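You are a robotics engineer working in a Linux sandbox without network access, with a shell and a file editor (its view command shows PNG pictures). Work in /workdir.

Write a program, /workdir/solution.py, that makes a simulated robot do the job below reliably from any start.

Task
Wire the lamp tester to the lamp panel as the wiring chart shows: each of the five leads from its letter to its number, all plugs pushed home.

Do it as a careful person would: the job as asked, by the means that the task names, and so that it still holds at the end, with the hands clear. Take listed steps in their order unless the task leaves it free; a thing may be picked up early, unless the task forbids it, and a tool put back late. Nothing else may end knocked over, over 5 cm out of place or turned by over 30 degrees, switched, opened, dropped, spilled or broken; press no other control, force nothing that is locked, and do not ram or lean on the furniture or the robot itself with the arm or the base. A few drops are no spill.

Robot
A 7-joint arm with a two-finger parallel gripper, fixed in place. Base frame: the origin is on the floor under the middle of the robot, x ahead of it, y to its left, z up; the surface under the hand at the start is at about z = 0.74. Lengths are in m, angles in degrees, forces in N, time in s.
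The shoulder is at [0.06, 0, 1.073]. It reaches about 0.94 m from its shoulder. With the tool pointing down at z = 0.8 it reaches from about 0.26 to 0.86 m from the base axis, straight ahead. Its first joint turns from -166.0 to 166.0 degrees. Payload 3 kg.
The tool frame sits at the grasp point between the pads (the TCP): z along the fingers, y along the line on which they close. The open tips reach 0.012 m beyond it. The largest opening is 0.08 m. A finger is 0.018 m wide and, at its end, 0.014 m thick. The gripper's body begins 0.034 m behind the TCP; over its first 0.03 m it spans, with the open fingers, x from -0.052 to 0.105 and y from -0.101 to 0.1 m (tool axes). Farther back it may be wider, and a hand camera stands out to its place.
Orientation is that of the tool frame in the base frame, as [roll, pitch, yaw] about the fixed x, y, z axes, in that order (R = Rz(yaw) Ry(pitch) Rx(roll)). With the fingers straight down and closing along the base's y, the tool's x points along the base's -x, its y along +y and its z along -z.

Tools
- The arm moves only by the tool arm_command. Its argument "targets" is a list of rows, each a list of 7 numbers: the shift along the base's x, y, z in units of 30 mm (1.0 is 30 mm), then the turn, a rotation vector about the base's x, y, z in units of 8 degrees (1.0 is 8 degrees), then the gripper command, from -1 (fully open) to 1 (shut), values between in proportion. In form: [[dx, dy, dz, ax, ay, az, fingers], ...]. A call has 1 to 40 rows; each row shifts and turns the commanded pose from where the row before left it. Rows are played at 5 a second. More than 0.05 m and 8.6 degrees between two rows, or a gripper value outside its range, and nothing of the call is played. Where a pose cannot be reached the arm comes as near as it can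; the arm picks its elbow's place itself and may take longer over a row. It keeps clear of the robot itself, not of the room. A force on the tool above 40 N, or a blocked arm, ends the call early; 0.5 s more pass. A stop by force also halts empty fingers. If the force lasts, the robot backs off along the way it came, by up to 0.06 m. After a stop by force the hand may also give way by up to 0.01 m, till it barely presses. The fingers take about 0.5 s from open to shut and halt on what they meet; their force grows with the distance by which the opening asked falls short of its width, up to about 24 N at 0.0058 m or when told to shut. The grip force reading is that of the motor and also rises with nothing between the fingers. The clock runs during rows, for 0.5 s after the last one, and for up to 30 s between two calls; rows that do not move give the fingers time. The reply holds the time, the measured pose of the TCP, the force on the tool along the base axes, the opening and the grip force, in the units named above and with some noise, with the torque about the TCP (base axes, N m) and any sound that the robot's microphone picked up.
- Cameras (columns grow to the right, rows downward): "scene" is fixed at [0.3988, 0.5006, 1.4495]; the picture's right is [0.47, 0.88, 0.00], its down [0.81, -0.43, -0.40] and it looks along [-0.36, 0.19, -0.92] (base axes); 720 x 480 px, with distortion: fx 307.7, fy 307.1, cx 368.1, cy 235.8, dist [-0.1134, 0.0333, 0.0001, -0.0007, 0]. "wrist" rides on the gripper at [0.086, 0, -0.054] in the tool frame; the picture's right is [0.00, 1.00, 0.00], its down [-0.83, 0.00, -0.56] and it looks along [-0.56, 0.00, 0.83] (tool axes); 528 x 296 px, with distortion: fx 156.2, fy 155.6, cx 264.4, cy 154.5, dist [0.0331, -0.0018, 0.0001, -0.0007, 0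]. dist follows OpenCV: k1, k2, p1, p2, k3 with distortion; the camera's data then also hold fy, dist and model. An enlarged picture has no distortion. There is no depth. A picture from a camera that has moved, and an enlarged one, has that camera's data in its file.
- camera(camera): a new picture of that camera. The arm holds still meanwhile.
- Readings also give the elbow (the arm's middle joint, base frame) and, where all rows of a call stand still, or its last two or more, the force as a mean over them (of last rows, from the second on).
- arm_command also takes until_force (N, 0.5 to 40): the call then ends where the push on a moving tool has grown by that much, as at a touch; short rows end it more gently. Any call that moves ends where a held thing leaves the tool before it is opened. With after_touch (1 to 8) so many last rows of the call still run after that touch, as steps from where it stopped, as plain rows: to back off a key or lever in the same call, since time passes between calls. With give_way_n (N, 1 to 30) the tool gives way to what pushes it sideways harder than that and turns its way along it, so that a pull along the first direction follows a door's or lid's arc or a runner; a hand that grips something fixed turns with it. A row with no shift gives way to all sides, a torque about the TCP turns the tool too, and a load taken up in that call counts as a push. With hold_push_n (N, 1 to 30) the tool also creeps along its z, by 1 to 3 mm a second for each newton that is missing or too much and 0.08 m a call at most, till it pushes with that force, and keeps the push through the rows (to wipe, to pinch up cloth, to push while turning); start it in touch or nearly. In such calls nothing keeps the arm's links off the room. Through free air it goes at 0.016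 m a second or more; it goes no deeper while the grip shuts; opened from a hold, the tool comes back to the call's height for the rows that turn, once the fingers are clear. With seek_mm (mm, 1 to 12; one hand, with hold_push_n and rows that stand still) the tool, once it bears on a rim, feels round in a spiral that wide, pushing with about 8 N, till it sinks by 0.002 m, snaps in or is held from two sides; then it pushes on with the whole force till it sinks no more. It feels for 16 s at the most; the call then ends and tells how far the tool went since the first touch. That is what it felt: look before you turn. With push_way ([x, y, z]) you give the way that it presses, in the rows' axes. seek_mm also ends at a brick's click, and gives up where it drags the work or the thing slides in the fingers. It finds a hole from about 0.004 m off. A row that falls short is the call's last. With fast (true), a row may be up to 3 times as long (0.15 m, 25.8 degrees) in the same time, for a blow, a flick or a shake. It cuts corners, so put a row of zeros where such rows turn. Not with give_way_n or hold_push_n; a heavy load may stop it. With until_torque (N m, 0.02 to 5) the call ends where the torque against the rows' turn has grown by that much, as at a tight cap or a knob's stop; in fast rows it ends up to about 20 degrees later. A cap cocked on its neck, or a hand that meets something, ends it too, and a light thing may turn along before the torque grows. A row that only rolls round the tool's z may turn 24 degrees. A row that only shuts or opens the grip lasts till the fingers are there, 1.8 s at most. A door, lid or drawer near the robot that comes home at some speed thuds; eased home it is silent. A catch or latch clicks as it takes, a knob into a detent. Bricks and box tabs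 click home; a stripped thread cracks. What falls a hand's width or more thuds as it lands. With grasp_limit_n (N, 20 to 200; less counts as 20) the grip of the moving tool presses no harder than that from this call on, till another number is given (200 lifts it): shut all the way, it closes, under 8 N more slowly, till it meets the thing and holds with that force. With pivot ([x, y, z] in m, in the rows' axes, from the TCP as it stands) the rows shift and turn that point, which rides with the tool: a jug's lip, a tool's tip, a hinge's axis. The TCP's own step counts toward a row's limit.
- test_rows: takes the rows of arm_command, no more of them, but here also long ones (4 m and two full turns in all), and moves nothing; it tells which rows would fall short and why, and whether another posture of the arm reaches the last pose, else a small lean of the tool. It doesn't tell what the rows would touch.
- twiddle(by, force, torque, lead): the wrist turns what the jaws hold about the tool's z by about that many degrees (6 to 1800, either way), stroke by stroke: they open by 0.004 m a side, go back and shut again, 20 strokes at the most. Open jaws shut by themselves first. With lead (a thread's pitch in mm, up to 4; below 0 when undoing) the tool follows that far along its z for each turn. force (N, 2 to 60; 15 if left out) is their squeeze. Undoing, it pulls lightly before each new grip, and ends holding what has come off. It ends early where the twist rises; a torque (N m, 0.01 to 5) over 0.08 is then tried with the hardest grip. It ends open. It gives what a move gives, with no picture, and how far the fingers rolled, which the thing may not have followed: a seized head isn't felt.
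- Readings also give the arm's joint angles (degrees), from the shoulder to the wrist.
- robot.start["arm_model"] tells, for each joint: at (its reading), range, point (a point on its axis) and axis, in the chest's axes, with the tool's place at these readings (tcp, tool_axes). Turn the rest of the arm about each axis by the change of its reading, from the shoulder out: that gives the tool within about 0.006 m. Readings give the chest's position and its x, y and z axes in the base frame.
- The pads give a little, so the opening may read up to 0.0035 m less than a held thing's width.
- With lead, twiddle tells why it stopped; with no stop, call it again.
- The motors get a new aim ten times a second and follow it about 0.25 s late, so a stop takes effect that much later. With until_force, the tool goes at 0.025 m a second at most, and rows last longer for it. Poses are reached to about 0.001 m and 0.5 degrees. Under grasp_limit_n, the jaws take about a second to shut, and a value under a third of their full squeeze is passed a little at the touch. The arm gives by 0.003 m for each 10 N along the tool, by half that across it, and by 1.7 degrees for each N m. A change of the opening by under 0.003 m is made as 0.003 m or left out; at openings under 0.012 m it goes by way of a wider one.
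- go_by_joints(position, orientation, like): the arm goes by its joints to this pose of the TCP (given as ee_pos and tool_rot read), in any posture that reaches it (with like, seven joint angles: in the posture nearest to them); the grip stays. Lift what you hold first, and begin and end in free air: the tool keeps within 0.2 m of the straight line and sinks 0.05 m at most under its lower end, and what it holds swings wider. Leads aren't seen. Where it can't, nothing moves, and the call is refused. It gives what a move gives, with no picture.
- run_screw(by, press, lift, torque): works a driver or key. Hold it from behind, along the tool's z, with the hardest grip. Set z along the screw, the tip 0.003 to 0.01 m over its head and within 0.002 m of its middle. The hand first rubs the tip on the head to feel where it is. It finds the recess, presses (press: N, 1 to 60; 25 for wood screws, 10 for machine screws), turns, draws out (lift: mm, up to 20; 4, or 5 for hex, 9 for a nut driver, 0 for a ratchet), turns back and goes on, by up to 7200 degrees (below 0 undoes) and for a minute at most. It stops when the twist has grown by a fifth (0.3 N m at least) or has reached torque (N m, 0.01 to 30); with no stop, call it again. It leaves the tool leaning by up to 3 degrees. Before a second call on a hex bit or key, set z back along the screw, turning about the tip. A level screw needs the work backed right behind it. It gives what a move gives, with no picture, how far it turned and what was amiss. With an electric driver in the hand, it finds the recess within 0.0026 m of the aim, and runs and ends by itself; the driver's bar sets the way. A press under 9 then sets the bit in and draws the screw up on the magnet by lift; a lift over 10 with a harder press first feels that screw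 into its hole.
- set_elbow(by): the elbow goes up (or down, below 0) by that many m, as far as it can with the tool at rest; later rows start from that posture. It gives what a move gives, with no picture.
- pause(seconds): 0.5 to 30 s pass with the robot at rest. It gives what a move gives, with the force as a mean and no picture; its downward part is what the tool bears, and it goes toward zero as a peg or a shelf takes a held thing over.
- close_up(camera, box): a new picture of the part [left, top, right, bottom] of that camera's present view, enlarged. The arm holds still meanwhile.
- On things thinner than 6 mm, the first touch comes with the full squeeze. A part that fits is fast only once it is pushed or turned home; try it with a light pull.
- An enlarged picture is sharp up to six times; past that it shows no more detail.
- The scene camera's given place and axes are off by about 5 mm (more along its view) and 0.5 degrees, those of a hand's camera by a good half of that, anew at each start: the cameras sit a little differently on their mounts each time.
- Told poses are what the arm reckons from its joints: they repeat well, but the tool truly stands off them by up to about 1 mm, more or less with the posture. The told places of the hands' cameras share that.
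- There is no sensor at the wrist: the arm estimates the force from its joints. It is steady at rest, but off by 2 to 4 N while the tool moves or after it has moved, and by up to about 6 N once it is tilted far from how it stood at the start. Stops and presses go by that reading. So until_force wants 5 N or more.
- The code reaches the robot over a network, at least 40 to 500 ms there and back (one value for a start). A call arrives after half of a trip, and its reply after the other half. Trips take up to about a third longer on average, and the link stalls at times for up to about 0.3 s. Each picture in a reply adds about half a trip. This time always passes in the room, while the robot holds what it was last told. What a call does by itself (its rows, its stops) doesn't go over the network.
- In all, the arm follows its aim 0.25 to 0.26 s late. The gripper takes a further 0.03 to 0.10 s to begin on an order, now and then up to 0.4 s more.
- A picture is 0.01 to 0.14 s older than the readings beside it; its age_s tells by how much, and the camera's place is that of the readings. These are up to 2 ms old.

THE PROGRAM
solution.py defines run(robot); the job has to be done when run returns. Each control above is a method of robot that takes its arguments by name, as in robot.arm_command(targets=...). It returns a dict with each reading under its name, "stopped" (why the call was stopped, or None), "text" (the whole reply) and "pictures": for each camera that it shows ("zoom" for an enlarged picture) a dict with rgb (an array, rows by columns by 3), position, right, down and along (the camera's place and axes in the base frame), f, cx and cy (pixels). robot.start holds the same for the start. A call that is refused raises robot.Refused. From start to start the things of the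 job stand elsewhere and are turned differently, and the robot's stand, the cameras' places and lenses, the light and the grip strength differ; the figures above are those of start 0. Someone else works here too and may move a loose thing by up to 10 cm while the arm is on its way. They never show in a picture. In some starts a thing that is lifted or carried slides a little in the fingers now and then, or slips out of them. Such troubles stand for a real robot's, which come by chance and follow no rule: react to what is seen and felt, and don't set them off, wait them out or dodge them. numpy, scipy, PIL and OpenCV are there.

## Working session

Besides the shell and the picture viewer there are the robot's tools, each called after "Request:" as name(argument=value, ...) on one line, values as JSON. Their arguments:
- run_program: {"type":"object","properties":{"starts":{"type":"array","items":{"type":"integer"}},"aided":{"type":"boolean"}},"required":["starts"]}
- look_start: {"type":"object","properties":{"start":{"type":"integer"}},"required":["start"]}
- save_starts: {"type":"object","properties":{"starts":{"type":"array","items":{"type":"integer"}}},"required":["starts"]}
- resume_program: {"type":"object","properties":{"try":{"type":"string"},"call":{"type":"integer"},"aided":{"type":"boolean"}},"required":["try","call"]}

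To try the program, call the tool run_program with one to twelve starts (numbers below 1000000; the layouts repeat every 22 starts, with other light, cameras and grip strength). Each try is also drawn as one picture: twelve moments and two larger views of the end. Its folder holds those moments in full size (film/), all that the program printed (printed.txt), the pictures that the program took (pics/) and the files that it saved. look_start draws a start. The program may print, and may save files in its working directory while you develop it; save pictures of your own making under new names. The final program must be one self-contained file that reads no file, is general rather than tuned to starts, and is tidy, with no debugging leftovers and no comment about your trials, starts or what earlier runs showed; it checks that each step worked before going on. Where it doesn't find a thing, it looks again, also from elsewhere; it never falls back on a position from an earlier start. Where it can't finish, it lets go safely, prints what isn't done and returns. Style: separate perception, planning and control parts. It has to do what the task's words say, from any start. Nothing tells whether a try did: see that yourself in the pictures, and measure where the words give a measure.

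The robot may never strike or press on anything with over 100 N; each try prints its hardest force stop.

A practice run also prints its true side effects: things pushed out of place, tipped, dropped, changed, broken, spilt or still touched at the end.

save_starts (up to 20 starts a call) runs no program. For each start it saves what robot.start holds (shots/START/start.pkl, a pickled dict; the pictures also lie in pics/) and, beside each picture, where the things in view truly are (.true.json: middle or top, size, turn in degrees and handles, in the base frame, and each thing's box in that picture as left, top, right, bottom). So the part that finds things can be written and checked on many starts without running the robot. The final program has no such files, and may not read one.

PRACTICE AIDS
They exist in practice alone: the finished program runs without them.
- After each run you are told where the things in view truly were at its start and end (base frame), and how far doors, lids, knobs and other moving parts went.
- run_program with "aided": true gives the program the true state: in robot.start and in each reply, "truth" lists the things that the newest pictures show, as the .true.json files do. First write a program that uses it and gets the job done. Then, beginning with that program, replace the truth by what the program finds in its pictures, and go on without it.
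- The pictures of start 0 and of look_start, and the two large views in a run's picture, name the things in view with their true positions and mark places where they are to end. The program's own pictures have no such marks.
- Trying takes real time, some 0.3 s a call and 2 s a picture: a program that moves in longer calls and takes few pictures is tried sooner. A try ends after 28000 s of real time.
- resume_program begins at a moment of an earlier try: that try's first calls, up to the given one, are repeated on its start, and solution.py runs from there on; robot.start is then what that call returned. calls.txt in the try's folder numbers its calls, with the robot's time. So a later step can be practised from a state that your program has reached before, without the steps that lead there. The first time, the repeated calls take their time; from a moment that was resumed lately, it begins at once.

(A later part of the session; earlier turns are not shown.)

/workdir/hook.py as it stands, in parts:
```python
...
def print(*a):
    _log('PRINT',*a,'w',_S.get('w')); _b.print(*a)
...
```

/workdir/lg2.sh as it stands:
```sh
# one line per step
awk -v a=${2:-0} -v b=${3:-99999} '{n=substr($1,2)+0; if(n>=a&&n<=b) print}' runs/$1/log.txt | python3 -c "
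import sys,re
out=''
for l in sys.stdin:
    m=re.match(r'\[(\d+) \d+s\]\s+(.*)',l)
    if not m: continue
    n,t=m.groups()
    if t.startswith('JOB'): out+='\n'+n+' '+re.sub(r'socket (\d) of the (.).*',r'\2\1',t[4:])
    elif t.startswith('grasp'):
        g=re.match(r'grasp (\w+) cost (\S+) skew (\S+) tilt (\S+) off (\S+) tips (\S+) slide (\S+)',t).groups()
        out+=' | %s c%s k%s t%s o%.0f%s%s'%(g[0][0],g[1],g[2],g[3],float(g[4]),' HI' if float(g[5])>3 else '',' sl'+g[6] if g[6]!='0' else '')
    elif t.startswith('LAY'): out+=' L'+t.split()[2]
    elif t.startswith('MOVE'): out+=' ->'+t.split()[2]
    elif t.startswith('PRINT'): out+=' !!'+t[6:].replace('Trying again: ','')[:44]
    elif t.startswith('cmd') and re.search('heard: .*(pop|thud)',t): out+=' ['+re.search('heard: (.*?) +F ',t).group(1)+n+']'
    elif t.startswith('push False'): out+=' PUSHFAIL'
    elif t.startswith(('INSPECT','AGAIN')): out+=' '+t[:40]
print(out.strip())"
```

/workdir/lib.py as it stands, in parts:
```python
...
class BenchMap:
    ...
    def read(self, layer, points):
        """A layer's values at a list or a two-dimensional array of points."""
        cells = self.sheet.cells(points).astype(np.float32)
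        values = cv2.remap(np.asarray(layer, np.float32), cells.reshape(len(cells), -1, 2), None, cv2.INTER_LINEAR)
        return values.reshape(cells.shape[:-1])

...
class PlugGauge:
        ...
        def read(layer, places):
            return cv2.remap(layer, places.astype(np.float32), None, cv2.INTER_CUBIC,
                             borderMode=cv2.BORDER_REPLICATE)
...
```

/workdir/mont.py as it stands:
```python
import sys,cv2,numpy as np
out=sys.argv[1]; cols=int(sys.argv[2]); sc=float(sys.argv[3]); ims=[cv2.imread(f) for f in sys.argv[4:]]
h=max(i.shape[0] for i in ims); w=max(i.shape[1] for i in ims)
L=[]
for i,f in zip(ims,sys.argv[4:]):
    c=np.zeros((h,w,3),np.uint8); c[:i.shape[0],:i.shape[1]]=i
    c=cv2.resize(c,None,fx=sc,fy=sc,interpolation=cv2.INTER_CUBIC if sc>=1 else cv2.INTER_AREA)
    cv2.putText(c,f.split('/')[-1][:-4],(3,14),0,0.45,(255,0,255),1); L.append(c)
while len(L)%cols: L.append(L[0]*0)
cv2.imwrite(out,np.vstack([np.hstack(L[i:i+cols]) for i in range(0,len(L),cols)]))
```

View /workdir/v/a.png

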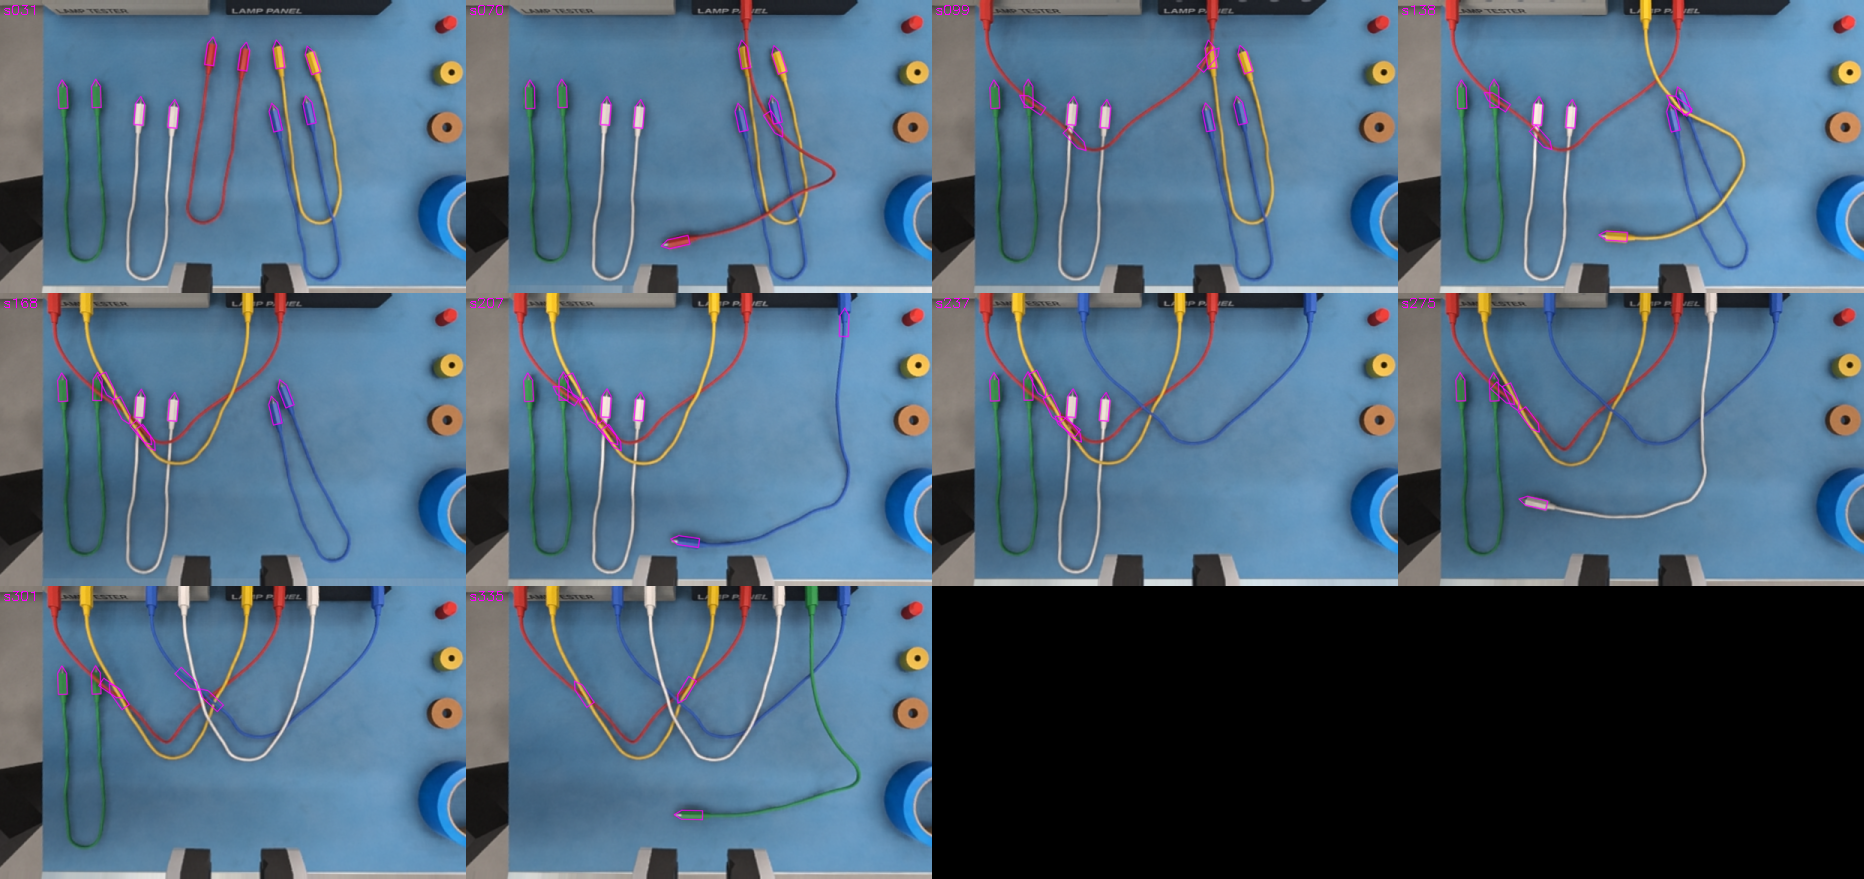

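Request:
run_program(starts=[53,67,72,73,74,75,80,82,84,86,68,69], aided=true)

```text
start 53: the program ran to its end; ended at 668 s after 368 calls; force stops 0; side effects: none; picture: runs/025_start53/film.png
truly, at the start (base frame, m): green lead middle [0.269, 0.252, 0.743]; green plug middle [0.163, 0.322, 0.746], turned -133.0 degrees; green plug middle [0.193, 0.354, 0.746], turned -133.0 degrees; white lead middle [0.333, 0.371, 0.744]; white plug middle [0.214, 0.411, 0.746], turned -115.0 degrees; white plug middle [0.234, 0.451, 0.746], turned -121.0 degrees; red lead middle [0.409, 0.334, 0.744]; red plug middle [0.317, 0.418, 0.746], turned -151.0 degrees; red plug middle [0.353, 0.451, 0.746], turned -146.0 degrees; blue lead middle [0.365, 0.415, 0.743]; blue plug middle [0.279, 0.509, 0.746], turned -144.0 degrees; blue plug middle [0.317, 0.532, 0.746], turned -146.0 degrees; yellow lead middle [0.525, 0.392, 0.743]; yellow plug middle [0.468, 0.505, 0.746], turned -163.0 degrees; yellow plug middle [0.51, 0.518, 0.746], turned -163.0 degrees; wiring chart middle [0.029, 0.743, 0.873], turned 46.0 degrees
truly, at the end (base frame, m): green lead middle [0.332, 0.468, 0.767]; green plug middle [0.357, 0.627, 0.78], turned -135.0 degrees; green plug middle [0.171, 0.44, 0.78], turned -135.0 degrees; white lead middle [0.348, 0.458, 0.765]; white plug middle [0.33, 0.6, 0.78], turned -135.0 degrees; white plug middle [0.224, 0.494, 0.78], turned 45.0 degrees; red lead middle [0.282, 0.406, 0.759]; red plug middle [0.117, 0.387, 0.78], turned -135.0 degrees; red plug middle [0.303, 0.573, 0.78], turned -135.0 degrees; blue lead middle [0.361, 0.488, 0.758]; blue plug middle [0.384, 0.654, 0.78], turned -135.0 degrees; blue plug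 middle [0.197, 0.467, 0.78], turned 46.0 degrees; yellow lead middle [0.289, 0.396, 0.759]; yellow plug middle [0.144, 0.414, 0.78], turned -135.0 degrees; yellow plug middle [0.277, 0.546, 0.78], turned -135.0 degrees; brake washer middle [0.558, 0.637, 0.744], turned 45.0 degrees
All five leads are plugged in as the chart shows.
filled 10 calls 368 real 1103

start 67: the program ran to its end; ended at 771 s after 386 calls; force stops 0; side effects: none; picture: runs/025_start67/film.png
truly, at the start (base frame, m): green lead middle [0.4, 0.357, 0.743]; green plug middle [0.286, 0.412, 0.746], turned -126.0 degrees; green plug middle [0.312, 0.447, 0.746], turned -126.0 degrees; white lead middle [0.464, 0.473, 0.743]; white plug middle [0.394, 0.578, 0.746], turned -157.0 degrees; white plug middle [0.435, 0.596, 0.746], turned -157.0 degrees; red lead middle [0.503, 0.35, 0.743]; red plug middle [0.416, 0.443, 0.746], turned -147.0 degrees; red plug middle [0.453, 0.467, 0.746], turned -147.0 degrees; blue lead middle [0.597, 0.447, 0.743]; blue plug middle [0.516, 0.544, 0.746], turned -150.0 degrees; blue plug middle [0.554, 0.566, 0.746], turned -150.0 degrees; yellow lead middle [0.61, 0.57, 0.743]; yellow plug middle [0.552, 0.683, 0.746], turned -163.0 degrees; yellow plug middle [0.594, 0.696, 0.746], turned -163.0 degrees
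truly, at the end (base frame, m): green lead middle [0.482, 0.533, 0.768]; green plug middle [0.312, 0.511, 0.78], turned -134.0 degrees; green plug middle [0.499, 0.698, 0.78], turned -135.0 degrees; white lead middle [0.499, 0.533, 0.762]; white plug middle [0.366, 0.565, 0.78], turned -140.0 degrees; white plug middle [0.472, 0.671, 0.78], turned -135.0 degrees; red lead middle [0.419, 0.475, 0.761]; red plug middle [0.445, 0.644, 0.78], turned -135.0 degrees; red plug middle [0.258, 0.457, 0.78], turned 45.0 degrees; blue lead middle [0.502, 0.559, 0.757]; blue plug middle [0.526, 0.725, 0.78], turned -135.0 degrees; blue plug middle [0.339, 0.538, 0.78], turned 45.0 degrees; yellow lead middle [0.431, 0.468, 0.764]; yellow plug middle [0.418, 0.617, 0.78], turned -135.0 degrees; yellow plug middle [0.285, 0.484, 0.78], turned 45.0 degrees; brake washer middle [0.7, 0.707, 0.744], turned 45.0 degrees
All five leads are plugged in as the chart shows.
filled 10 calls 386 real 1235

start 72: the program ran to its end; ended at 637 s after 383 calls; force stops 0; side effects: none; picture: runs/025_start72/film.png
truly, at the start (base frame, m): green lead middle [0.216, 0.296, 0.743]; green plug middle [0.121, 0.379, 0.746], turned -141.0 degrees; green plug middle [0.155, 0.407, 0.746], turned -141.0 degrees; white lead middle [0.232, 0.405, 0.743]; white plug middle [0.138, 0.491, 0.746], turned -143.0 degrees; white plug middle [0.173, 0.518, 0.746], turned -143.0 degrees; red lead middle [0.267, 0.464, 0.744]; red plug middle [0.172, 0.54, 0.746], turned 51.0 degrees; red plug middle [0.203, 0.574, 0.746], turned 33.0 degrees; blue lead middle [0.32, 0.518, 0.743]; blue plug middle [0.249, 0.623, 0.746], turned -150.0 degrees; blue plug middle [0.289, 0.641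, 0.746], turned -156.0 degrees; yellow lead middle [0.407, 0.575, 0.743]; yellow plug middle [0.331, 0.677, 0.746], turned -153.0 degrees; yellow plug middle [0.371, 0.696, 0.746], turned -153.0 degrees
truly, at the end (base frame, m): green lead middle [0.268, 0.536, 0.769]; green plug middle [0.287, 0.698, 0.78], turned -135.0 degrees; green plug middle [0.1, 0.511, 0.78], turned -135.0 degrees; white lead middle [0.283, 0.529, 0.764]; white plug middle [0.26, 0.671, 0.78], turned -135.0 degrees; white plug middle [0.154, 0.565, 0.78], turned 45.0 degrees; red lead middle [0.211, 0.48, 0.76]; red plug middle [0.046, 0.457, 0.78], turned -135.0 degrees; red plug middle [0.233, 0.644, 0.78], turned 45.0 degrees; blue lead middle [0.287, 0.559, 0.768]; blue plug middle [0.313, 0.725, 0.78], turned -135.0 degrees; blue plug middle [0.127, 0.538, 0.78], turned 45.0 degrees; yellow lead middle [0.218, 0.469, 0.761]; yellow plug middle [0.206, 0.617, 0.78], turned -134.0 degrees; yellow plug middle [0.073, 0.484, 0.78], turned 45.0 degrees; brake washer middle [0.488, 0.707, 0.744], turned 45.0 degrees
All five leads are plugged in as the chart shows.
filled 10 calls 383 real 1032

start 73: the program ran to its end; ended at 624 s after 370 calls; force stops 0; side effects: none; picture: runs/025_start73/film.png
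truly, at the start (base frame, m): green lead middle [0.288, 0.289, 0.743]; green plug middle [0.183, 0.36, 0.746], turned -134.0 degrees; green plug middle [0.214, 0.392, 0.746], turned -134.0 degrees; white lead middle [0.387, 0.286, 0.743]; white plug middle [0.286, 0.362, 0.746], turned -137.0 degrees; white plug middle [0.318, 0.392, 0.746], turned -137.0 degrees; red lead middle [0.352, 0.4, 0.744]; red plug middle [0.234, 0.439, 0.746], turned -116.0 degrees; red plug middle [0.253, 0.478, 0.746], turned -116.0 degrees; blue lead middle [0.498, 0.401, 0.743]; blue plug middle [0.409, 0.49, 0.746], turned -145.0 degrees; blue plug middle [0.445, 0.516, 0.746], turned -145.0 degrees; yellow lead middle [0.568, 0.599, 0.743]; yellow plug middle [0.467, 0.646, 0.746], turned -102.0 degrees; yellow plug middle [0.475, 0.689, 0.746], turned -102.0 degrees; wiring chart middle [0.083, 0.763, 0.873], turned 40.0 degrees
truly, at the end (base frame, m): green lead middle [0.373, 0.5, 0.767]; green plug middle [0.393, 0.662, 0.78], turned -135.0 degrees; green plug middle [0.206, 0.476, 0.78], turned 63.0 degrees; white lead middle [0.389, 0.496, 0.764]; white plug middle [0.366, 0.636, 0.78], turned -135.0 degrees; white plug middle [0.26, 0.529, 0.78], turned 45.0 degrees; red lead middle [0.313, 0.438, 0.761]; red plug middle [0.339, 0.609, 0.78], turned -135.0 degrees; red plug middle [0.152, 0.422, 0.78], turned 45.0 degrees; blue lead middle [0.4, 0.524, 0.759]; blue plug middle [0.233, 0.503, 0.78], turned -135.0 degrees; blue plug middle [0.419, 0.689, 0.78], turned -135.0 degrees; yellow lead middle [0.317, 0.425, 0.762]; yellow plug middle [0.179, 0.449, 0.78], turned -135.0 degrees; yellow plug middle [0.312, 0.582, 0.78], turned -134.0 degrees; brake washer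 middle [0.594, 0.672, 0.744], turned 45.0 degrees
All five leads are plugged in as the chart shows.
filled 10 calls 370 real 1040

start 74: the program ran to its end; ended at 716 s after 446 calls; force stops 0; side effects: none; picture: runs/025_start74/film.png
truly, at the start (base frame, m): green lead middle [0.28, 0.397, 0.743]; green plug middle [0.155, 0.419, 0.746], turned -111.0 degrees; green plug middle [0.17, 0.46, 0.746], turned -108.0 degrees; white lead middle [0.301, 0.395, 0.745]; white plug middle [0.214, 0.485, 0.746], turned -142.0 degrees; white plug middle [0.249, 0.51, 0.746], turned -144.0 degrees; red lead middle [0.333, 0.334, 0.745]; red plug middle [0.238, 0.418, 0.746], turned -151.0 degrees; red plug middle [0.278, 0.448, 0.746], turned -139.0 degrees; blue lead middle [0.485, 0.537, 0.743]; blue plug middle [0.366, 0.58, 0.746], turned -119.0 degrees; blue plug middle [0.387, 0.618, 0.746], turned -119.0 degrees; yellow lead middle [0.499, 0.663, 0.742]; yellow plug middle [0.382, 0.691, 0.746], turned -115.0 degrees; yellow plug middle [0.4, 0.731, 0.746], turned -115.0 degrees; wiring chart middle [0.035, 0.828, 0.873], turned 39.0 degrees
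truly, at the end (base frame, m): green lead middle [0.303, 0.567, 0.772]; green plug middle [0.322, 0.733, 0.78], turned -135.0 degrees; green plug middle [0.135, 0.546, 0.78], turned 45.0 degrees; white lead middle [0.325, 0.569, 0.758]; white plug middle [0.189, 0.6, 0.78], turned -135.0 degrees; white plug middle [0.295, 0.706, 0.78], turned -135.0 degrees; red lead middle [0.243, 0.516, 0.771]; red plug middle [0.268, 0.679, 0.78], turned -135.0 degrees; red plug middle [0.082, 0.493, 0.78], turned 101.0 degrees; blue lead middle [0.321, 0.592, 0.772]; blue plug middle [0.349, 0.76, 0.78], turned -135.0 degrees; blue plug middle [0.162, 0.573, 0.78], turned 45.0 degrees; yellow lead middle [0.23, 0.496, 0.767]; yellow plug middle [0.242, 0.653, 0.78], turned -134.0 degrees; yellow plug middle [0.109, 0.52, 0.78], turned 45.0 degrees; brake washer middle [0.523, 0.742, 0.744], turned 45.0 degrees
Trying again: another cord lies on the red plug.
All five leads are plugged in as the chart shows.
filled 10 calls 446 real 1233

start 75: the program ran to its end; ended at 690 s after 418 calls; force stops 0; side effects: none; picture: runs/025_start75/film.png
truly, at the start (base frame, m): green lead middle [0.269, 0.252, 0.743]; green plug middle [0.163, 0.322, 0.746], turned -133.0 degrees; green plug middle [0.193, 0.354, 0.746], turned -133.0 degrees; white lead middle [0.333, 0.371, 0.744]; white plug middle [0.214, 0.411, 0.746], turned -115.0 degrees; white plug middle [0.234, 0.451, 0.746], turned -121.0 degrees; red lead middle [0.409, 0.334, 0.744]; red plug middle [0.317, 0.418, 0.746], turned -151.0 degrees; red plug middle [0.353, 0.451, 0.746], turned -146.0 degrees; blue lead middle [0.365, 0.415, 0.743]; blue plug middle [0.279, 0.509, 0.746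], turned -144.0 degrees; blue plug middle [0.317, 0.532, 0.746], turned -146.0 degrees; yellow lead middle [0.525, 0.392, 0.743]; yellow plug middle [0.468, 0.505, 0.746], turned -163.0 degrees; yellow plug middle [0.51, 0.518, 0.746], turned -163.0 degrees
truly, at the end (base frame, m): green lead middle [0.334, 0.461, 0.764]; green plug middle [0.357, 0.627, 0.78], turned -135.0 degrees; green plug middle [0.171, 0.44, 0.78], turned 45.0 degrees; white lead middle [0.355, 0.461, 0.763]; white plug middle [0.33, 0.6, 0.78], turned -135.0 degrees; white plug middle [0.224, 0.494, 0.78], turned 45.0 degrees; red lead middle [0.281, 0.404, 0.759]; red plug middle [0.117, 0.387, 0.78], turned -135.0 degrees; red plug middle [0.304, 0.573, 0.78], turned -135.0 degrees; blue lead middle [0.362, 0.488, 0.76]; blue plug middle [0.384, 0.654, 0.78], turned -134.0 degrees; blue plug middle [0.198, 0.467, 0.779], turned -135.0 degrees; yellow lead middle [0.293, 0.4, 0.759]; yellow plug middle [0.144, 0.414, 0.78], turned -135.0 degrees; yellow plug middle [0.277, 0.546, 0.78], turned -135.0 degrees; brake washer middle [0.559, 0.636, 0.744], turned 45.0 degrees
All five leads are plugged in as the chart shows.
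filled 10 calls 418 real 1121

start 80: the program ran to its end; ended at 617 s after 370 calls; force stops 0; side effects: none; picture: runs/025_start80/film.png
truly, at the start (base frame, m): green lead middle [0.263, 0.411, 0.743]; green plug middle [0.224, 0.532, 0.746], turned -152.0 degrees; white lead middle [0.362, 0.516, 0.743]; white plug middle [0.297, 0.625, 0.746], turned -159.0 degrees; white plug middle [0.338, 0.641, 0.746], turned -159.0 degrees; red lead middle [0.466, 0.449, 0.743]; red plug middle [0.364, 0.525, 0.746], turned -135.0 degrees; red plug middle [0.395, 0.555, 0.746], turned -136.0 degrees; blue lead middle [0.521, 0.49, 0.743]; blue plug middle [0.429, 0.578, 0.746], turned -143.0 degrees; blue plug middle [0.464, 0.604, 0.746], turned -143.0 degrees; yellow lead middle [0.552, 0.668, 0.743]; yellow plug middle [0.434, 0.714, 0.746], turned -122.0 degrees; yellow plug middle [0.457, 0.752, 0.746], turned -122.0 degrees
truly, at the end (base frame, m): green lead middle [0.372, 0.569, 0.762]; green plug middle [0.206, 0.546, 0.78], turned -135.0 degrees; green plug middle [0.393, 0.733, 0.779], turned -134.0 degrees; white lead middle [0.397, 0.571, 0.757]; white plug middle [0.26, 0.6, 0.78], turned -138.0 degrees; white plug middle [0.366, 0.706, 0.78], turned -135.0 degrees; red lead middle [0.316, 0.512, 0.76]; red plug middle [0.339, 0.679, 0.78], turned -135.0 degrees; red plug middle [0.152, 0.493, 0.78], turned 46.0 degrees; blue lead middle [0.401, 0.594, 0.764]; blue plug middle [0.233, 0.573, 0.78], turned -135.0 degrees; blue plug middle [0.42, 0.76, 0.78], turned -135.0 degrees; yellow lead middle [0.324, 0.503, 0.763]; yellow plug middle [0.312, 0.652, 0.78], turned -135.0 degrees; yellow plug middle [0.179,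 0.52, 0.78], turned 45.0 degrees; brake washer middle [0.594, 0.742, 0.744], turned 45.0 degrees
All five leads are plugged in as the chart shows.
filled 10 calls 370 real 1072

start 82: the program ran to its end; ended at 738 s after 445 calls; force stops 0; side effects: none; picture: runs/025_start82/film.png
truly, at the start (base frame, m): green lead middle [0.383, 0.34, 0.743]; green plug middle [0.284, 0.42, 0.746], turned -139.0 degrees; green plug middle [0.318, 0.449, 0.746], turned -138.0 degrees; white lead middle [0.386, 0.409, 0.743]; white plug middle [0.315, 0.514, 0.746], turned -156.0 degrees; white plug middle [0.355, 0.531, 0.746], turned -156.0 degrees; red lead middle [0.511, 0.518, 0.743]; red plug middle [0.396, 0.567, 0.746], turned -124.0 degrees; red plug middle [0.418, 0.606, 0.746], turned -121.0 degrees; blue lead middle [0.576, 0.485, 0.743]; blue plug middle [0.493, 0.58, 0.746], turned -146.0 degrees; blue plug middle [0.534, 0.606, 0.746], turned -148.0 degrees; yellow lead middle [0.558, 0.588, 0.744]; yellow plug middle [0.455, 0.659, 0.746], turned -137.0 degrees; yellow plug middle [0.484, 0.693, 0.746], turned -140.0 degrees
truly, at the end (base frame, m): green lead middle [0.44, 0.562, 0.785]; green plug middle [0.463, 0.733, 0.78], turned 45.0 degrees; green plug middle [0.277, 0.546, 0.78], turned 45.0 degrees; white lead middle [0.441, 0.569, 0.772]; white plug middle [0.437, 0.706, 0.781], turned -134.0 degrees; white plug middle [0.33, 0.6, 0.78], turned 45.0 degrees; red lead middle [0.382, 0.511, 0.758]; red plug middle [0.41, 0.679, 0.78], turned -135.0 degrees; red plug middle [0.223, 0.493, 0.78], turned 45.0 degrees; blue lead middle [0.464, 0.593, 0.76]; blue plug middle [0.49, 0.76, 0.78], turned -135.0 degrees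; blue plug middle [0.304, 0.573, 0.78], turned 45.0 degrees; yellow lead middle [0.396, 0.504, 0.767]; yellow plug middle [0.383, 0.652, 0.78], turned -135.0 degrees; yellow plug middle [0.25, 0.52, 0.78], turned 45.0 degrees; brake washer middle [0.665, 0.742, 0.744], turned 45.0 degrees
Trying again: the fingers met something above the yellow plug.
All five leads are plugged in as the chart shows.
filled 10 calls 445 real 1198

start 84: the program ran to its end; ended at 1574 s after 868 calls; force stops 0; side effects: none; picture: runs/025_start84/film.png
truly, at the start (base frame, m): green lead middle [0.176, 0.343, 0.743]; green plug middle [0.071, 0.414, 0.746], turned -134.0 degrees; green plug middle [0.101, 0.445, 0.746], turned -134.0 degrees; white lead middle [0.254, 0.388, 0.743]; white plug middle [0.157, 0.469, 0.746], turned -140.0 degrees; white plug middle [0.19, 0.498, 0.746], turned -140.0 degrees; red lead middle [0.26, 0.503, 0.743]; red plug middle [0.168, 0.59, 0.746], turned -143.0 degrees; red plug middle [0.203, 0.616, 0.746], turned -143.0 degrees; blue lead middle [0.406, 0.542, 0.743]; blue plug middle [0.289, 0.591, 0.746], turned -122.0 degrees; blue plug middle [0.313, 0.628, 0.746], turned -122.0 degrees; yellow lead middle [0.354, 0.594, 0.743]; yellow plug middle [0.234, 0.651, 0.746], turned -126.0 degrees; yellow plug middle [0.27, 0.679, 0.746], turned -117.0 degrees
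truly, at the end (base frame, m): green lead middle [0.4, 0.567, 0.751]; green plug middle [0.251, 0.733, 0.78], turned -136.0 degrees; green plug middle [0.504, 0.453, 0.643], turned 38.0 degrees; white lead middle [0.238, 0.582, 0.764]; white plug middle [0.224, 0.706, 0.78], turned 45.0 degrees; white plug middle [0.118, 0.6, 0.78], turned -136.0 degrees; red lead middle [0.176, 0.516, 0.766]; red plug middle [0.011, 0.493, 0.78], turned -135.0 degrees; red plug middle [0.197, 0.679, 0.78], turned 45.0 degrees; blue lead middle [0.252, 0.587, 0.76]; blue plug middle [0.091, 0.573, 0.78], turned -135.0 degrees; blue plug middle [0.278, 0.759, 0.78], turned -137.0 degrees; yellow lead middle [0.182, 0.502, 0.761]; yellow plug middle [0.039, 0.519, 0.78], turned -132.0 degrees; yellow plug middle [0.171, 0.651, 0.78], turned -138.0 degrees; brake washer middle [0.452, 0.743, 0.744], turned 45.0 degrees
Trying again: the white lead is not held properly.
Trying again: the fingers met something above the white plug.
Trying again: what the fingers hold is not a white plug.
Trying again: what the fingers hold is not a white plug.
Trying again: the red lead is not held properly.
Trying again: another cord lies on the red plug.
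Trying again: no loose plug is in view.
Trying again: no loose plug is in view.
Trying again: no loose plug is in view.
Trying again: no loose plug is in view.
Trying again: no loose plug is in view.
Trying again: no loose plug is in view.
Trying again: no loose plug is in view.
Trying again: no loose plug is in view.
Trying again: no loose plug is in view.
Trying again: no loose plug is in view.
Trying again: no loose plug is in view.
Trying again: no loose plug is in view.
Trying again: no loose plug is in view.
Trying again: no loose plug is in view.
Not done: too many steps went wrong. Without a plug: socket 3 of the tester.
filled 9 calls 868 real 2593

start 86: the program ran to its end; ended at 712 s after 373 calls; force stops 0; side effects: none; picture: runs/025_start86/film.png
truly, at the start (base frame, m): green lead middle [0.286, 0.346, 0.743]; green plug middle [0.192, 0.431, 0.746], turned -142.0 degrees; green plug middle [0.227, 0.458, 0.746], turned -142.0 degrees; white lead middle [0.395, 0.413, 0.744]; white plug middle [0.277, 0.463, 0.746], turned -122.0 degrees; white plug middle [0.303, 0.496, 0.746], turned -129.0 degrees; red lead middle [0.386, 0.477, 0.743]; red plug middle [0.309, 0.578, 0.746], turned -153.0 degrees; red plug middle [0.348, 0.598, 0.746], turned -152.0 degrees; blue lead middle [0.505, 0.597, 0.743]; blue plug middle [0.385, 0.638, 0.746], turned -119.0 degrees; blue plug middle [0.406, 0.677, 0.746], turned -119.0 degrees; yellow lead middle [0.597, 0.61, 0.743]; yellow plug middle [0.488, 0.675, 0.746], turned -131.0 degrees; yellow plug middle [0.517, 0.708, 0.746], turned -131.0 degrees; door lever middle [-0.377, 0.644, 1.021], turned to -0.0 degrees (shut 0.0, open 40.0)
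truly, at the end (base frame, m): green lead middle [0.373, 0.567, 0.764]; green plug middle [0.206, 0.546, 0.78], turned -135.0 degrees; green plug middle [0.393, 0.733, 0.78], turned -135.0 degrees; white lead middle [0.397, 0.571, 0.759]; white plug middle [0.26, 0.6, 0.78], turned -135.0 degrees; white plug middle [0.366, 0.706, 0.78], turned -135.0 degrees; red lead middle [0.303, 0.503, 0.761]; red plug middle [0.338, 0.678, 0.78], turned -138.0 degrees; red plug middle [0.152, 0.493, 0.78], turned 45.0 degrees; blue lead middle [0.4, 0.594, 0.76]; blue plug middle [0.233, 0.573, 0.78], turned -134.0 degrees; blue plug middle [0.419, 0.76, 0.78], turned -135.0 degrees; yellow lead middle [0.323, 0.501, 0.768]; yellow plug middle [0.312, 0.653, 0.78], turned -134.0 degrees; yellow plug middle [0.179, 0.52, 0.78], turned 45.0 degrees; brake washer middle [0.594, 0.743, 0.744], turned 45.0 degrees
truly, parts that move: door lever turns from 0 (shut) to 40 (open) degrees: -0 at the start, -0 to -0 on the way, -0 at the end
All five leads are plugged in as the chart shows.
filled 10 calls 373 real 1133

start 68: the program ran to its end; ended at 992 s after 532 calls; force stops 0; side effects: none; picture: runs/025_start68/film.png
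truly, at the start (base frame, m): green lead middle [0.267, 0.261, 0.742]; green plug middle [0.193, 0.363, 0.746], turned -154.0 degrees; green plug middle [0.232, 0.383, 0.746], turned -154.0 degrees; white lead middle [0.307, 0.425, 0.743]; white plug middle [0.188, 0.469, 0.746], turned -119.0 degrees; white plug middle [0.211, 0.505, 0.746], turned -123.0 degrees; red lead middle [0.356, 0.438, 0.743]; red plug middle [0.263, 0.526, 0.746], turned -140.0 degrees; red plug middle [0.299, 0.552, 0.746], turned -144.0 degrees; blue lead middle [0.451, 0.576, 0.743]; blue plug middle [0.335, 0.626, 0.746], turned -123.0 degrees; blue plug middle [0.359, 0.663, 0.746], turned -123.0 degrees; yellow lead middle [0.515, 0.637, 0.743]; yellow plug middle [0.422, 0.7, 0.746], turned -112.0 degrees; yellow plug middle [0.438, 0.741, 0.746], turned -112.0 degrees; wiring chart middle [0.048, 0.792, 0.873], turned 46.0 degrees
truly, at the end (base frame, m): green lead middle [0.337, 0.532, 0.769]; green plug middle [0.357, 0.698, 0.78], turned -135.0 degrees; green plug middle [0.171, 0.511, 0.78], turned 45.0 degrees; white lead middle [0.471, 0.497, 0.75]; white plug middle [0.331, 0.671, 0.78], turned -135.0 degrees; white plug middle [0.569, 0.373, 0.647], turned 30.0 degrees; red lead middle [0.283, 0.477, 0.758]; red plug middle [0.117, 0.457, 0.78], turned -135.0 degrees; red plug middle [0.304, 0.644, 0.78], turned -135.0 degrees; blue lead middle [0.364, 0.558, 0.76]; blue plug middle [0.198, 0.538, 0.78], turned -135.0 degrees; blue plug middle [0.384, 0.725, 0.78], turned -135.0 degrees; yellow lead middle [0.281, 0.461, 0.76]; yellow plug middle [0.144, 0.484, 0.78], turned -135.0 degrees; yellow plug middle [0.277, 0.617, 0.78], turned -134.0 degrees; brake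 washer middle [0.559, 0.707, 0.744], turned 45.0 degrees
Trying again: no loose plug is in view.
Trying again: no loose plug is in view.
Trying again: no loose plug is in view.
Trying again: no loose plug is in view.
Trying again: no loose plug is in view.
Trying again: the white plug is not where it was seen.
Trying again: no loose plug is in view.
Trying again: no loose plug is in view.
Trying again: no loose plug is in view.
Trying again: no loose plug is in view.
Trying again: no loose plug is in view.
Trying again: the white plug is not where it was seen.
Trying again: no loose plug is in view.
Trying again: no loose plug is in view.
Not done: too many steps went wrong. Without a plug: socket 5 of the tester.
filled 9 calls 532 real 1414

start 69: the program ran to its end; ended at 674 s after 364 calls; force stops 0; side effects: none; picture: runs/025_start69/film.png
truly, at the start (base frame, m): green lead middle [0.191, 0.461, 0.742]; green plug middle [0.106, 0.517, 0.746], turned -99.0 degrees; green plug middle [0.112, 0.561, 0.746], turned -99.0 degrees; white lead middle [0.27, 0.419, 0.743]; white plug middle [0.185, 0.513, 0.746], turned -148.0 degrees; white plug middle [0.222, 0.537, 0.746], turned -148.0 degrees; red lead middle [0.294, 0.541, 0.743]; red plug middle [0.179, 0.595, 0.746], turned -125.0 degrees; red plug middle [0.204, 0.631, 0.746], turned -125.0 degrees; blue lead middle [0.438, 0.521, 0.743]; blue plug middle [0.333, 0.593, 0.746], turned -134.0 degrees; blue plug middle [0.364, 0.624, 0.746], turned -134.0 degrees; yellow lead middle [0.502, 0.641, 0.743]; yellow plug middle [0.408, 0.705, 0.746], turned -113.0 degrees; yellow plug middle [0.425, 0.745, 0.746], turned -113.0 degrees
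truly, at the end (base frame, m): green lead middle [0.26, 0.62, 0.767]; green plug middle [0.287, 0.769, 0.78], turned -134.0 degrees; green plug middle [0.1, 0.582, 0.78], turned 45.0 degrees; white lead middle [0.294, 0.609, 0.759]; white plug middle [0.154, 0.636, 0.78], turned -135.0 degrees; white plug middle [0.26, 0.742, 0.78], turned -135.0 degrees; red lead middle [0.207, 0.546, 0.757]; red plug middle [0.233, 0.714, 0.78], turned -136.0 degrees; red plug middle [0.046, 0.528, 0.78], turned 45.0 degrees; blue lead middle [0.29, 0.629, 0.759]; blue plug middle [0.314, 0.795, 0.78], turned -135.0 degrees; blue plug middle [0.127, 0.609, 0.78], turned 45.0 degrees; yellow lead middle [0.218, 0.543, 0.773]; yellow plug middle [0.206, 0.688, 0.78], turned -135.0 degrees; yellow plug middle [0.073, 0.555, 0.78], turned 45.0 degrees; brake washer middle [0.488, 0.778, 0.744], turned 45.0 degrees
All five leads are plugged in as the chart shows.
filled 10 calls 364 real 1080
```

```bash
cd /workdir; rm -rf src_025; cp -r src src_025; for s in 84 68 74 82 75 53 67; do echo "== $s"; sh lg2.sh 025_start$s | cut -c1-260 | head -34; done
```

```text
== 84
28 red(103,52)h-8s0.93 p2 | b c0.00 k0 t29 o-6 L(83,260)
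61 red(224,257)h-53s0.46 t1
64 red(225,126)h25s0.53 t1
67 red(84,340)h118s0.87 t1 | b c0.00 k0 t29 o-6
94 yellow(240,63)h17s0.90 p1 | b c0.00 k0 t29 o-6 L(83,260)
127 yellow(81,298)h83s0.95 t2 | b c0.00 k0 t29 o-6
150 blue(211,115)h14s0.90 p5 | b c0.45 k0 t29 o-6 sl24 L(83,260)
186 white(54,136)h-4s0.94 p3
189 blue(140,329)h90s0.81 t4 | b c0.00 k0 t29 o-6
217 white(52,136)h-5s0.94 p3 | b c0.00 k0 t29 o-6 L(3,250) [pop, pop, thud, thud232] !!the white lead is not held properly. w 0.0 INSPECT False
256 white(102,170)h-60s0.96 p3 | b c0.37 k0 t29 o-6 HI !!the fingers met something above the white pl
274 white(102,171)h-63s0.95 p3 | b c0.53 k0 t38 o-6 sl10 L(3,250) !!what the fingers hold is not a white plug. w
308 green(-92,110)h2s0.94 p4 | b c0.00 k0 t29 o-6 L(103,270)
342 white(30,228)h81s0.92 p3
345 white(34,229)h80s0.95 p3
348 white(24,230)h81s0.86 p3
351 white(69,179)h-78s0.83 p3 | b c0.34 k0 t29 o-6 sl24 L(-27,250) !!what the fingers hold is not a white plug. w
380 red(169,61)h-54s0.93 p2
383 red(-51,74)h37s0.95 p2
386 white(84,328)h40s0.81 p3
389 red(-56,69)h37s0.83 p2 | b c0.87 k0 t29 o-6 HI L(-37,250)
422 red(96,157)h-44s0.94 t1 | b c1.65 k24 t22 o-6 HI sl54 !!the red lead is not held properly. w 0.002 [pop436]
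438 red(89,132)h-18s0.93 t1 | b c0.75 k-12 t22 o-11 HI !!another cord lies on the red plug. w 0.0109 INSPECT False
476 blue(71,189)h-9s0.92 t4 | b c2.15 k0 t22 o-6 HI sl17
507 red(87,131)h-8s0.54 t1
510 red(88,131)h-11s0.76 t1 | C c0.65 k47 t0 o-87 ->(103,200)
527 red(66,219)h35s0.86 t1 | b c0.08 k0 t29 o-11
555 white(70,99)h118s0.89 p3
558 white(73,99)h119s0.91 p3
561 white(84,315)h62s0.87 p3
564 white(70,98)h119s0.79 p3 | C c0.51 k70 t0 o-35 ->(133,220)
580 white(151,206)h56s0.96 p3
583 white(155,206)h56s0.97 p3
586 white(94,319)h-29s0.89 p3
== 68
28 red(120,73)h-9s0.95 p2 | b c0.00 k0 t29 o-6 L(-27,270)
62 red(-36,341)h103s0.87 t1 | b c0.00 k0 t29 o-6
89 blue(243,35)h11s0.82 p5 | b c0.25 k0 t29 o-8 L(133,260)
121 blue(160,268)h57s0.88 t4 | b c0.02 k0 t29 o-6
148 white(-17,52)h24s0.93 p3 | b c0.00 k0 t29 o-6 L(3,260)
183 green(-50,147)h-18s0.89 p4
186 green(-91,133)h-19s0.93 p4
189 green(-49,148)h-21s0.73 p4
192 green(-53,144)h-17s0.79 p4 | b c0.00 k0 t29 o-6 L(43,250)
223 green(38,297)h90s0.91 t3 | b c0.00 k0 t29 o-6
251 yellow(356,37)h21s0.84 p1
254 yellow(362,38)h17s0.73 p1
257 yellow(354,37)h22s0.91 p1
260 yellow(358,32)h19s0.73 p1 | b c0.48 k-36 t38 o-8 L(-67,270)
295 yellow(-82,345)h125s0.90 t2 | b c0.00 k0 t29 o-6 !!no loose plug is in view. w 0.011 !!no loose plug is in view. w 0.011 !!no loose plug is in view. w 0.011 !!no loose plug is in view. w 0.011 !!no loose plug is in view. w 0.011
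398 white(244,4)h-6s0.50 t5 !!the white plug is not where it was seen. w 0 !!no loose plug is in view. w 0.011 !!no loose plug is in view. w 0.011 !!no loose plug is in view. w 0.011 !!no loose plug is in view. w 0.011 !!no loose plug is in view. w 0.011
494 white(244,4)h-6s0.50 t5 !!the white plug is not where it was seen. w 0 !!no loose plug is in view. w 0.011 !!no loose plug is in view. w 0.011 !!Not done: too many steps went wrong. Without
== 74
28 white(54,118)h-9s0.94 p3 | b c0.00 k0 t29 o-6 L(83,270)
59 white(74,294)h85s0.94 t5 | b c0.00 k0 t29 o-6
86 yellow(277,85)h20s0.90 p1 | b c0.00 k0 t29 o-6 L(93,260)
121 yellow(106,322)h116s0.78 t2 | b c0.00 k0 t29 o-6
148 blue(187,152)h15s0.84 p5 | b c0.38 k0 t29 o-6 sl31 L(93,260)
178 blue(101,294)h89s0.87 t4 | b c0.00 k0 t29 o-6
205 green(-79,121)h45s0.89 p4 | b c0.27 k0 t29 o-6 sl24 L(83,260)
239 green(104,298)h97s0.92 t3 | b c0.12 k0 t29 o-11
268 red(31,184)h-2s0.91 p2 | b c0.27 k24 t22 o-11 !!another cord lies on the red plug. w 0.011
286 red(-18,151)h-5s0.84 p2 | b c0.27 k0 t29 o-6 sl10 L(-27,270) [pop300] AGAIN socket 1 of the panel 0.0029101927 INSPECT False
360 yellow(-37,71)h29s0.92 t2 | b c0.00 k0 t29 o-6
388 red(-29,339)h104s0.88 t1 | b c0.00 k0 t29 o-6 INSPECT True !!All five leads are plugged in as the chart s
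== 82
28 blue(177,142)h-12s0.92 p5 | b c0.64 k0 t29 o-6 HI sl10 L(53,250)
63 blue(79,294)h82s0.85 t4 | b c0.00 k0 t29 o-6
93 red(98,81)h10s0.95 p2 | b c0.03 k0 t29 o-4 L(23,260)
126 white(2,60)h-21s0.90 p3
129 red(26,339)h101s0.68 t1 | b c0.00 k0 t29 o-6
156 white(2,60)h-21s0.91 p3 | b c0.00 k0 t29 o-6 L(3,260)
192 white(19,277)h80s0.94 t5 | b c0.00 k0 t29 o-6
220 yellow(252,54)h-5s0.88 p1 | b c0.99 k0 t29 o-4 HI !!the fingers met something above the yellow p
234 yellow(206,59)h3s0.91 p1 | C c0.50 k-7 t0 o-144 ->(223,210)
253 yellow(222,212)h7s0.94 p1 | b c0.00 k0 t29 o-6 L(-67,270)
287 yellow(-67,297)h95s0.90 t2 | b c0.00 k0 t29 o-6
314 green(-117,123)h78s0.93 p4 | b c0.00 k0 t29 o-6 L(73,270)
346 green(128,269)h62s0.92 t3 | b c0.00 k0 t29 o-6 AGAIN socket 3 of the panel 0.0021835846 INSPECT False INSPECT True !!All five leads are plugged in as the chart s
== 75
28 blue(126,38)h-8s0.83 p5 | b c0.00 k0 t29 o-6 L(-7,240)
63 blue(22,307)h94s0.84 t4 | b c0.00 k0 t29 o-6
91 red(168,116)h-22s0.88 p2 | b c0.24 k0 t29 o-6 sl10 L(3,260)
124 red(-7,302)h85s0.89 t1 | b c0.00 k0 t29 o-6
148 white(6,61)h20s0.90 p3 | b c0.00 k0 t29 o-6 L(3,250)
182 white(13,299)h85s0.94 t5 | b c0.01 k0 t29 o-6
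210 yellow(298,198)h-30s0.91 p1 | b c0.00 k0 t29 o-6 L(3,250)
244 yellow(33,290)h74s0.90 t2 | b c0.00 k0 t29 o-6
272 green(-91,89)h2s0.83 p4 | b c0.28 k12 t29 o-11 L(83,260)
305 green(92,268)h75s0.90 t3 | b c0.00 k0 t29 o-6 AGAIN socket 4 of the tester 0.004734859 AGAIN socket 5 of the panel 0.0026254175 INSPECT False INSPECT True !!All five leads are plugged in as the chart s
== 53
28 blue(125,38)h-8s0.85 p5 | b c0.01 k0 t29 o-6 L(-7,240)
63 blue(23,291)h86s0.86 t4 | b c0.00 k0 t29 o-6
93 red(167,116)h-22s0.96 p2 | b c0.00 k0 t29 o-6 L(3,260)
127 red(43,281)h75s0.90 t1 | b c0.00 k0 t29 o-6
154 white(6,62)h20s0.92 p3 | b c0.00 k0 t29 o-6 L(3,260)
186 white(17,313)h90s0.89 t5 | b c0.00 k0 t29 o-6
212 yellow(297,198)h-29s0.92 p1 | b c0.00 k0 t29 o-6 L(3,250)
247 yellow(5,243)h59s0.92 t2 | b c0.00 k0 t29 o-6
274 green(-92,90)h3s0.83 p4 | b c0.24 k12 t29 o-11 L(23,260)
310 green(3,338)h111s0.86 t3 | b c0.00 k0 t29 o-6 INSPECT True !!All five leads are plugged in as the chart s
== 67
28 blue(169,133)h-16s0.92 p5 | b c0.00 k0 t29 o-6 L(83,270)
63 blue(100,305)h85s0.83 t4 | b c0.00 k0 t29 o-6
90 white(147,37)h-21s0.90 p3 | b c0.08 k12 t29 o-6 L(83,270)
125 white(97,309)h52s0.91 t5 | b c0.07 k0 t29 o-6
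153 red(23,134)h-12s0.92 p2 | b c0.00 k0 t29 o-6 L(23,260)
183 red(204,255)h-169s0.43 t1
186 red(199,155)h178s0.43 t1
189 red(10,342)h94s0.80 t1 | b c0.00 k0 t29 o-6
214 green(-49,56)h10s0.88 p4 | b c0.55 k0 t29 o-6 sl10 L(43,260)
250 green(89,291)h79s0.91 t3 | b c0.00 k0 t29 o-6
279 yellow(334,79)h-29s0.91 p1 | C c0.57 k21 t0 o-206 ->(293,150)
296 yellow(239,164)h-24s0.94 p1 | b c0.00 k0 t29 o-6 L(-67,270)
331 yellow(-57,333)h107s0.92 t2 | b c0.00 k0 t29 o-6 INSPECT True !!All five leads are plugged in as the chart s
```

```bash
cd /workdir && for r in runs/025*; do sh lg2.sh $(basename $r) | python3 -c "
import sys,re
L=sys.stdin.read().split('\n'); o=[]
for a,b in zip(L,L[1:]):
    m=re.search(r' L\((-?\d+),(\d+)\)',a); n=re.match(r'\d+ (\w+)\((-?\d+),(\d+)\)h(-?\d+)',b)
    if m and n: o.append('%s(%s,%s)->(%+d,%+d)h%s'%(n[1][0],m[1],m[2],int(n[2])-int(m[1]),int(n[3])-int(m[2]),n[4]))
print('$r'[-2:],' '.join(o))"; done
```

```text
53 b(-7,240)->(+30,+51)h86 r(3,260)->(+40,+21)h75 w(3,260)->(+14,+53)h90 y(3,250)->(+2,-7)h59 g(23,260)->(-20,+78)h111
67 b(83,270)->(+17,+35)h85 w(83,270)->(+14,+39)h52 r(23,260)->(+181,-5)h-169 g(43,260)->(+46,+31)h79 y(-67,270)->(+10,+63)h107
68 r(-27,270)->(-9,+71)h103 b(133,260)->(+27,+8)h57 g(3,260)->(-53,-113)h-18 g(43,250)->(-5,+47)h90 y(-67,270)->(-15,+75)h125
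69 r(73,260)->(+147,-93)h-163 w(83,260)->(-29,-129)h-12 w(13,260)->(+3,+42)h88 g(43,250)->(-30,+20)h86 y(-67,270)->(-3,+31)h78
72 w(3,260)->(+12,+27)h82 r(-7,260)->(+41,+25)h66 y(-7,260)->(-11,+66)h105 g(93,270)->(-176,-149)h-4 g(23,260)->(-23,+75)h100
73 b(133,260)->(-13,-3)h61 w(-7,260)->(+9,+46)h90 r(-7,260)->(+10,+71)h103 y(43,260)->(+303,-209)h32 y(-67,270)->(+21,+47)h122
74 w(83,270)->(-9,+24)h85 y(93,260)->(+13,+62)h116 b(93,260)->(+8,+34)h89 g(83,260)->(+21,+38)h97 y(-27,270)->(-10,-199)h29
75 b(-7,240)->(+29,+67)h94 r(3,260)->(-10,+42)h85 w(3,250)->(+10,+49)h85 y(3,250)->(+30,+40)h74 g(83,260)->(+9,+8)h75
80 w(3,260)->(+59,+27)h43 r(-27,260)->(+0,+96)h108 g(43,260)->(+13,+24)h87 y(-67,270)->(+28,-4)h87 b(83,270)->(+40,+57)h90
82 b(53,250)->(+26,+44)h82 w(23,260)->(-21,-200)h-21 w(3,260)->(+16,+17)h80 y(-67,270)->(+0,+27)h95 g(73,270)->(+55,-1)h62
84 r(83,260)->(+141,-3)h-53 y(83,260)->(-2,+38)h83 w(83,260)->(-29,-124)h-4 w(3,250)->(+99,-80)h-60 g(3,250)->(-95,-140)h2 w(103,270)->(-73,-42)h81 r(-27,250)->(+196,-189)h-54 r(-37,250)->(+133,-93)h-44 w(3,250)->(+125,+82)h87
86 r(103,250)->(+11,+80)h119 b(103,260)->(+4,+21)h76 w(3,250)->(+24,+32)h81 g(43,250)->(+31,+17)h71 y(-67,270)->(+40,+46)h107
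```

```bash
cd /workdir && awk '{n=substr($1,2)+0; if(n>=217&&n<=256) print}' runs/025_start84/log.txt | cut -c1-230; sed -n 226,236p runs/025_start84/calls.txt; ls runs/025_start84/pics | grep png | sed -n 50,62p | tr '\n' ' '; awk '{n=substr($1,2)+0; if(n>=286&&n<=305) print}' runs/025_start74/log.txt | cut -c1-230;  python3 mont.py v/a.png 3 0.9 runs/025_start84/s217.png runs/025_start84/c220.png runs/025_start84/s256.png runs/025_start74/s286.png runs/025_start74/c289.png runs/025_start74/s360.png
```

```text
[217 400s] SURVEY r(5,153)h41s0.54 r(-25,125)h-120s0.45 y(10,165)h-141s0.52 y(-15,135)h-154s0.48 g(-92,111)h1s0.85 g(-49,109)h1s0.72 b(99,129)h-136s0.41 w(52,136)h-5s0.94 w(9,132)h-4s0.82
[217 400s] JOB white(52,136)h-5s0.94 socket 3 of the panel
[220 406s]  close white(55,138)h-5s1.00 (array([ 1.1,  1.1, -1. ]), 0, 90)
[221 406s]  grasp body cost 0.00 skew 0 tilt 29 off -6.0 tips 1.2 slide 0 draw 0.008
[230 418s]  alone [('w', 143), ('b', 1)]
[230 418s]  took w 0.0111 off [ 0.1 -0.2  0.1] F [ 0.4 -1.   1.1]
[230 418s]  LAY to (3,250)
[232 422s]    cmd {} stop: stopped in row 9: the held thing left the tool; the commanded pose is  heard: pop, pop, thud, thud  F [-1.9, -3.3, 0.4] w 0.0
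[232 424s] PRINT Trying again: the white lead is not held properly. w 0.0
[237 430s]  gauge [ 0.2  1.1  1.6  1.7 -0.5] 0.14 blue truth (array([   3.1, -112.5,    0.1]), 0, 90)
[240 433s]  gauge [ 2.1 -0.5  0.5 -0.   1.5] 0.59 yellow truth (array([1.6, 0.5, 0.1]), 2, 89)
[243 436s]  gauge [ 2.9 -0.  -0.4  0.4  0.3] 0.5 blue truth (array([3.1, 1.5, 0.1]), 0, 90)
[246 439s]  gauge [ 1.7  0.6  0.1 -0.1 -1.6] 0.6 yellow truth (array([ 1.8,  1.8, -0.1]), -1, 89)
[249 442s]  gauge [-3.5  1.4 -3.5  1.2 -0.4] 0.23 blue truth (array([   3.3, -113. ,   -0.1]), 0, 90)
[252 445s]  gauge [ 2.7  0.1  0.   0.6 -0.1] 0.52 blue truth (array([ 3.3,  1. , -0.1]), 0, 90)
[252 445s] INSPECT False
[256 451s] SURVEY r(190,41)h-57s0.91 r(-65,66)h41s0.88 r(-28,100)h-123s0.47 r(45,200)h22s0.41 y(-2,137)h40s0.57 y(-19,112)h-150s0.53 y(33,186)h-150s0.52 y(-42,80)h-154s0.49 g(-49,109)h2s0.87 g(-92,110)h1s0.84 w(102,170)h-60s0.96 w
[256 451s] JOB white(102,170)h-60s0.96 socket 3 of the panel
226 414.2 s arm_command
227 416.0 s arm_command
228 417.2 s arm_command
229 418.1 s arm_command
230 418.3 s close_up
231 422.2 s arm_command
232 424.4 s arm_command
233 425.5 s arm_command
234 426.4 s arm_command
235 429.1 s arm_command
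236 430.1 s arm_command
283_zoom.png 286_zoom.png 289_zoom.png 293_zoom.png 297_zoom.png 313_zoom.png 316_zoom.png 329_zoom.png 339_zoom.png 350_zoom.png 354_zoom.png 363_zoom.png 372_zoom.png [286 495s] SURVEY r(-18,151)h-5s0.84 r(25,184)h19s0.82 r(-18,196)h-8s0.41 b(25,35)h13s0.46 b(36,71)h34s0.43 b(88,132)h44s0.42 b(62,105)h41s0.41 w(222,101)h162s0.43 w(75,77)h-168s0.43 w(83,108)h16s0.42
[286 495s] JOB red(-18,151)h-5s0.84 socket 2 of the panel
[289 501s]  close red(-14,152)h-5s0.97 (array([-1. ,  0.6, -0.5]), -1, 90)
[290 501s]  grasp body cost 0.27 skew 0 tilt 29 off -6.0 tips 1.2 slide 10 draw 0.008
[298 512s]  alone [('r', 144)]
[298 512s]  took w 0.011 off [ 0.2 -0.6  0. ] F [-2.1 -1.8  0.7]
[298 512s]  LAY to (-27,270)
[300 516s]    cmd {} stop:  heard: pop  F [-1.0, -1.2, 0.2] w 0.011
```

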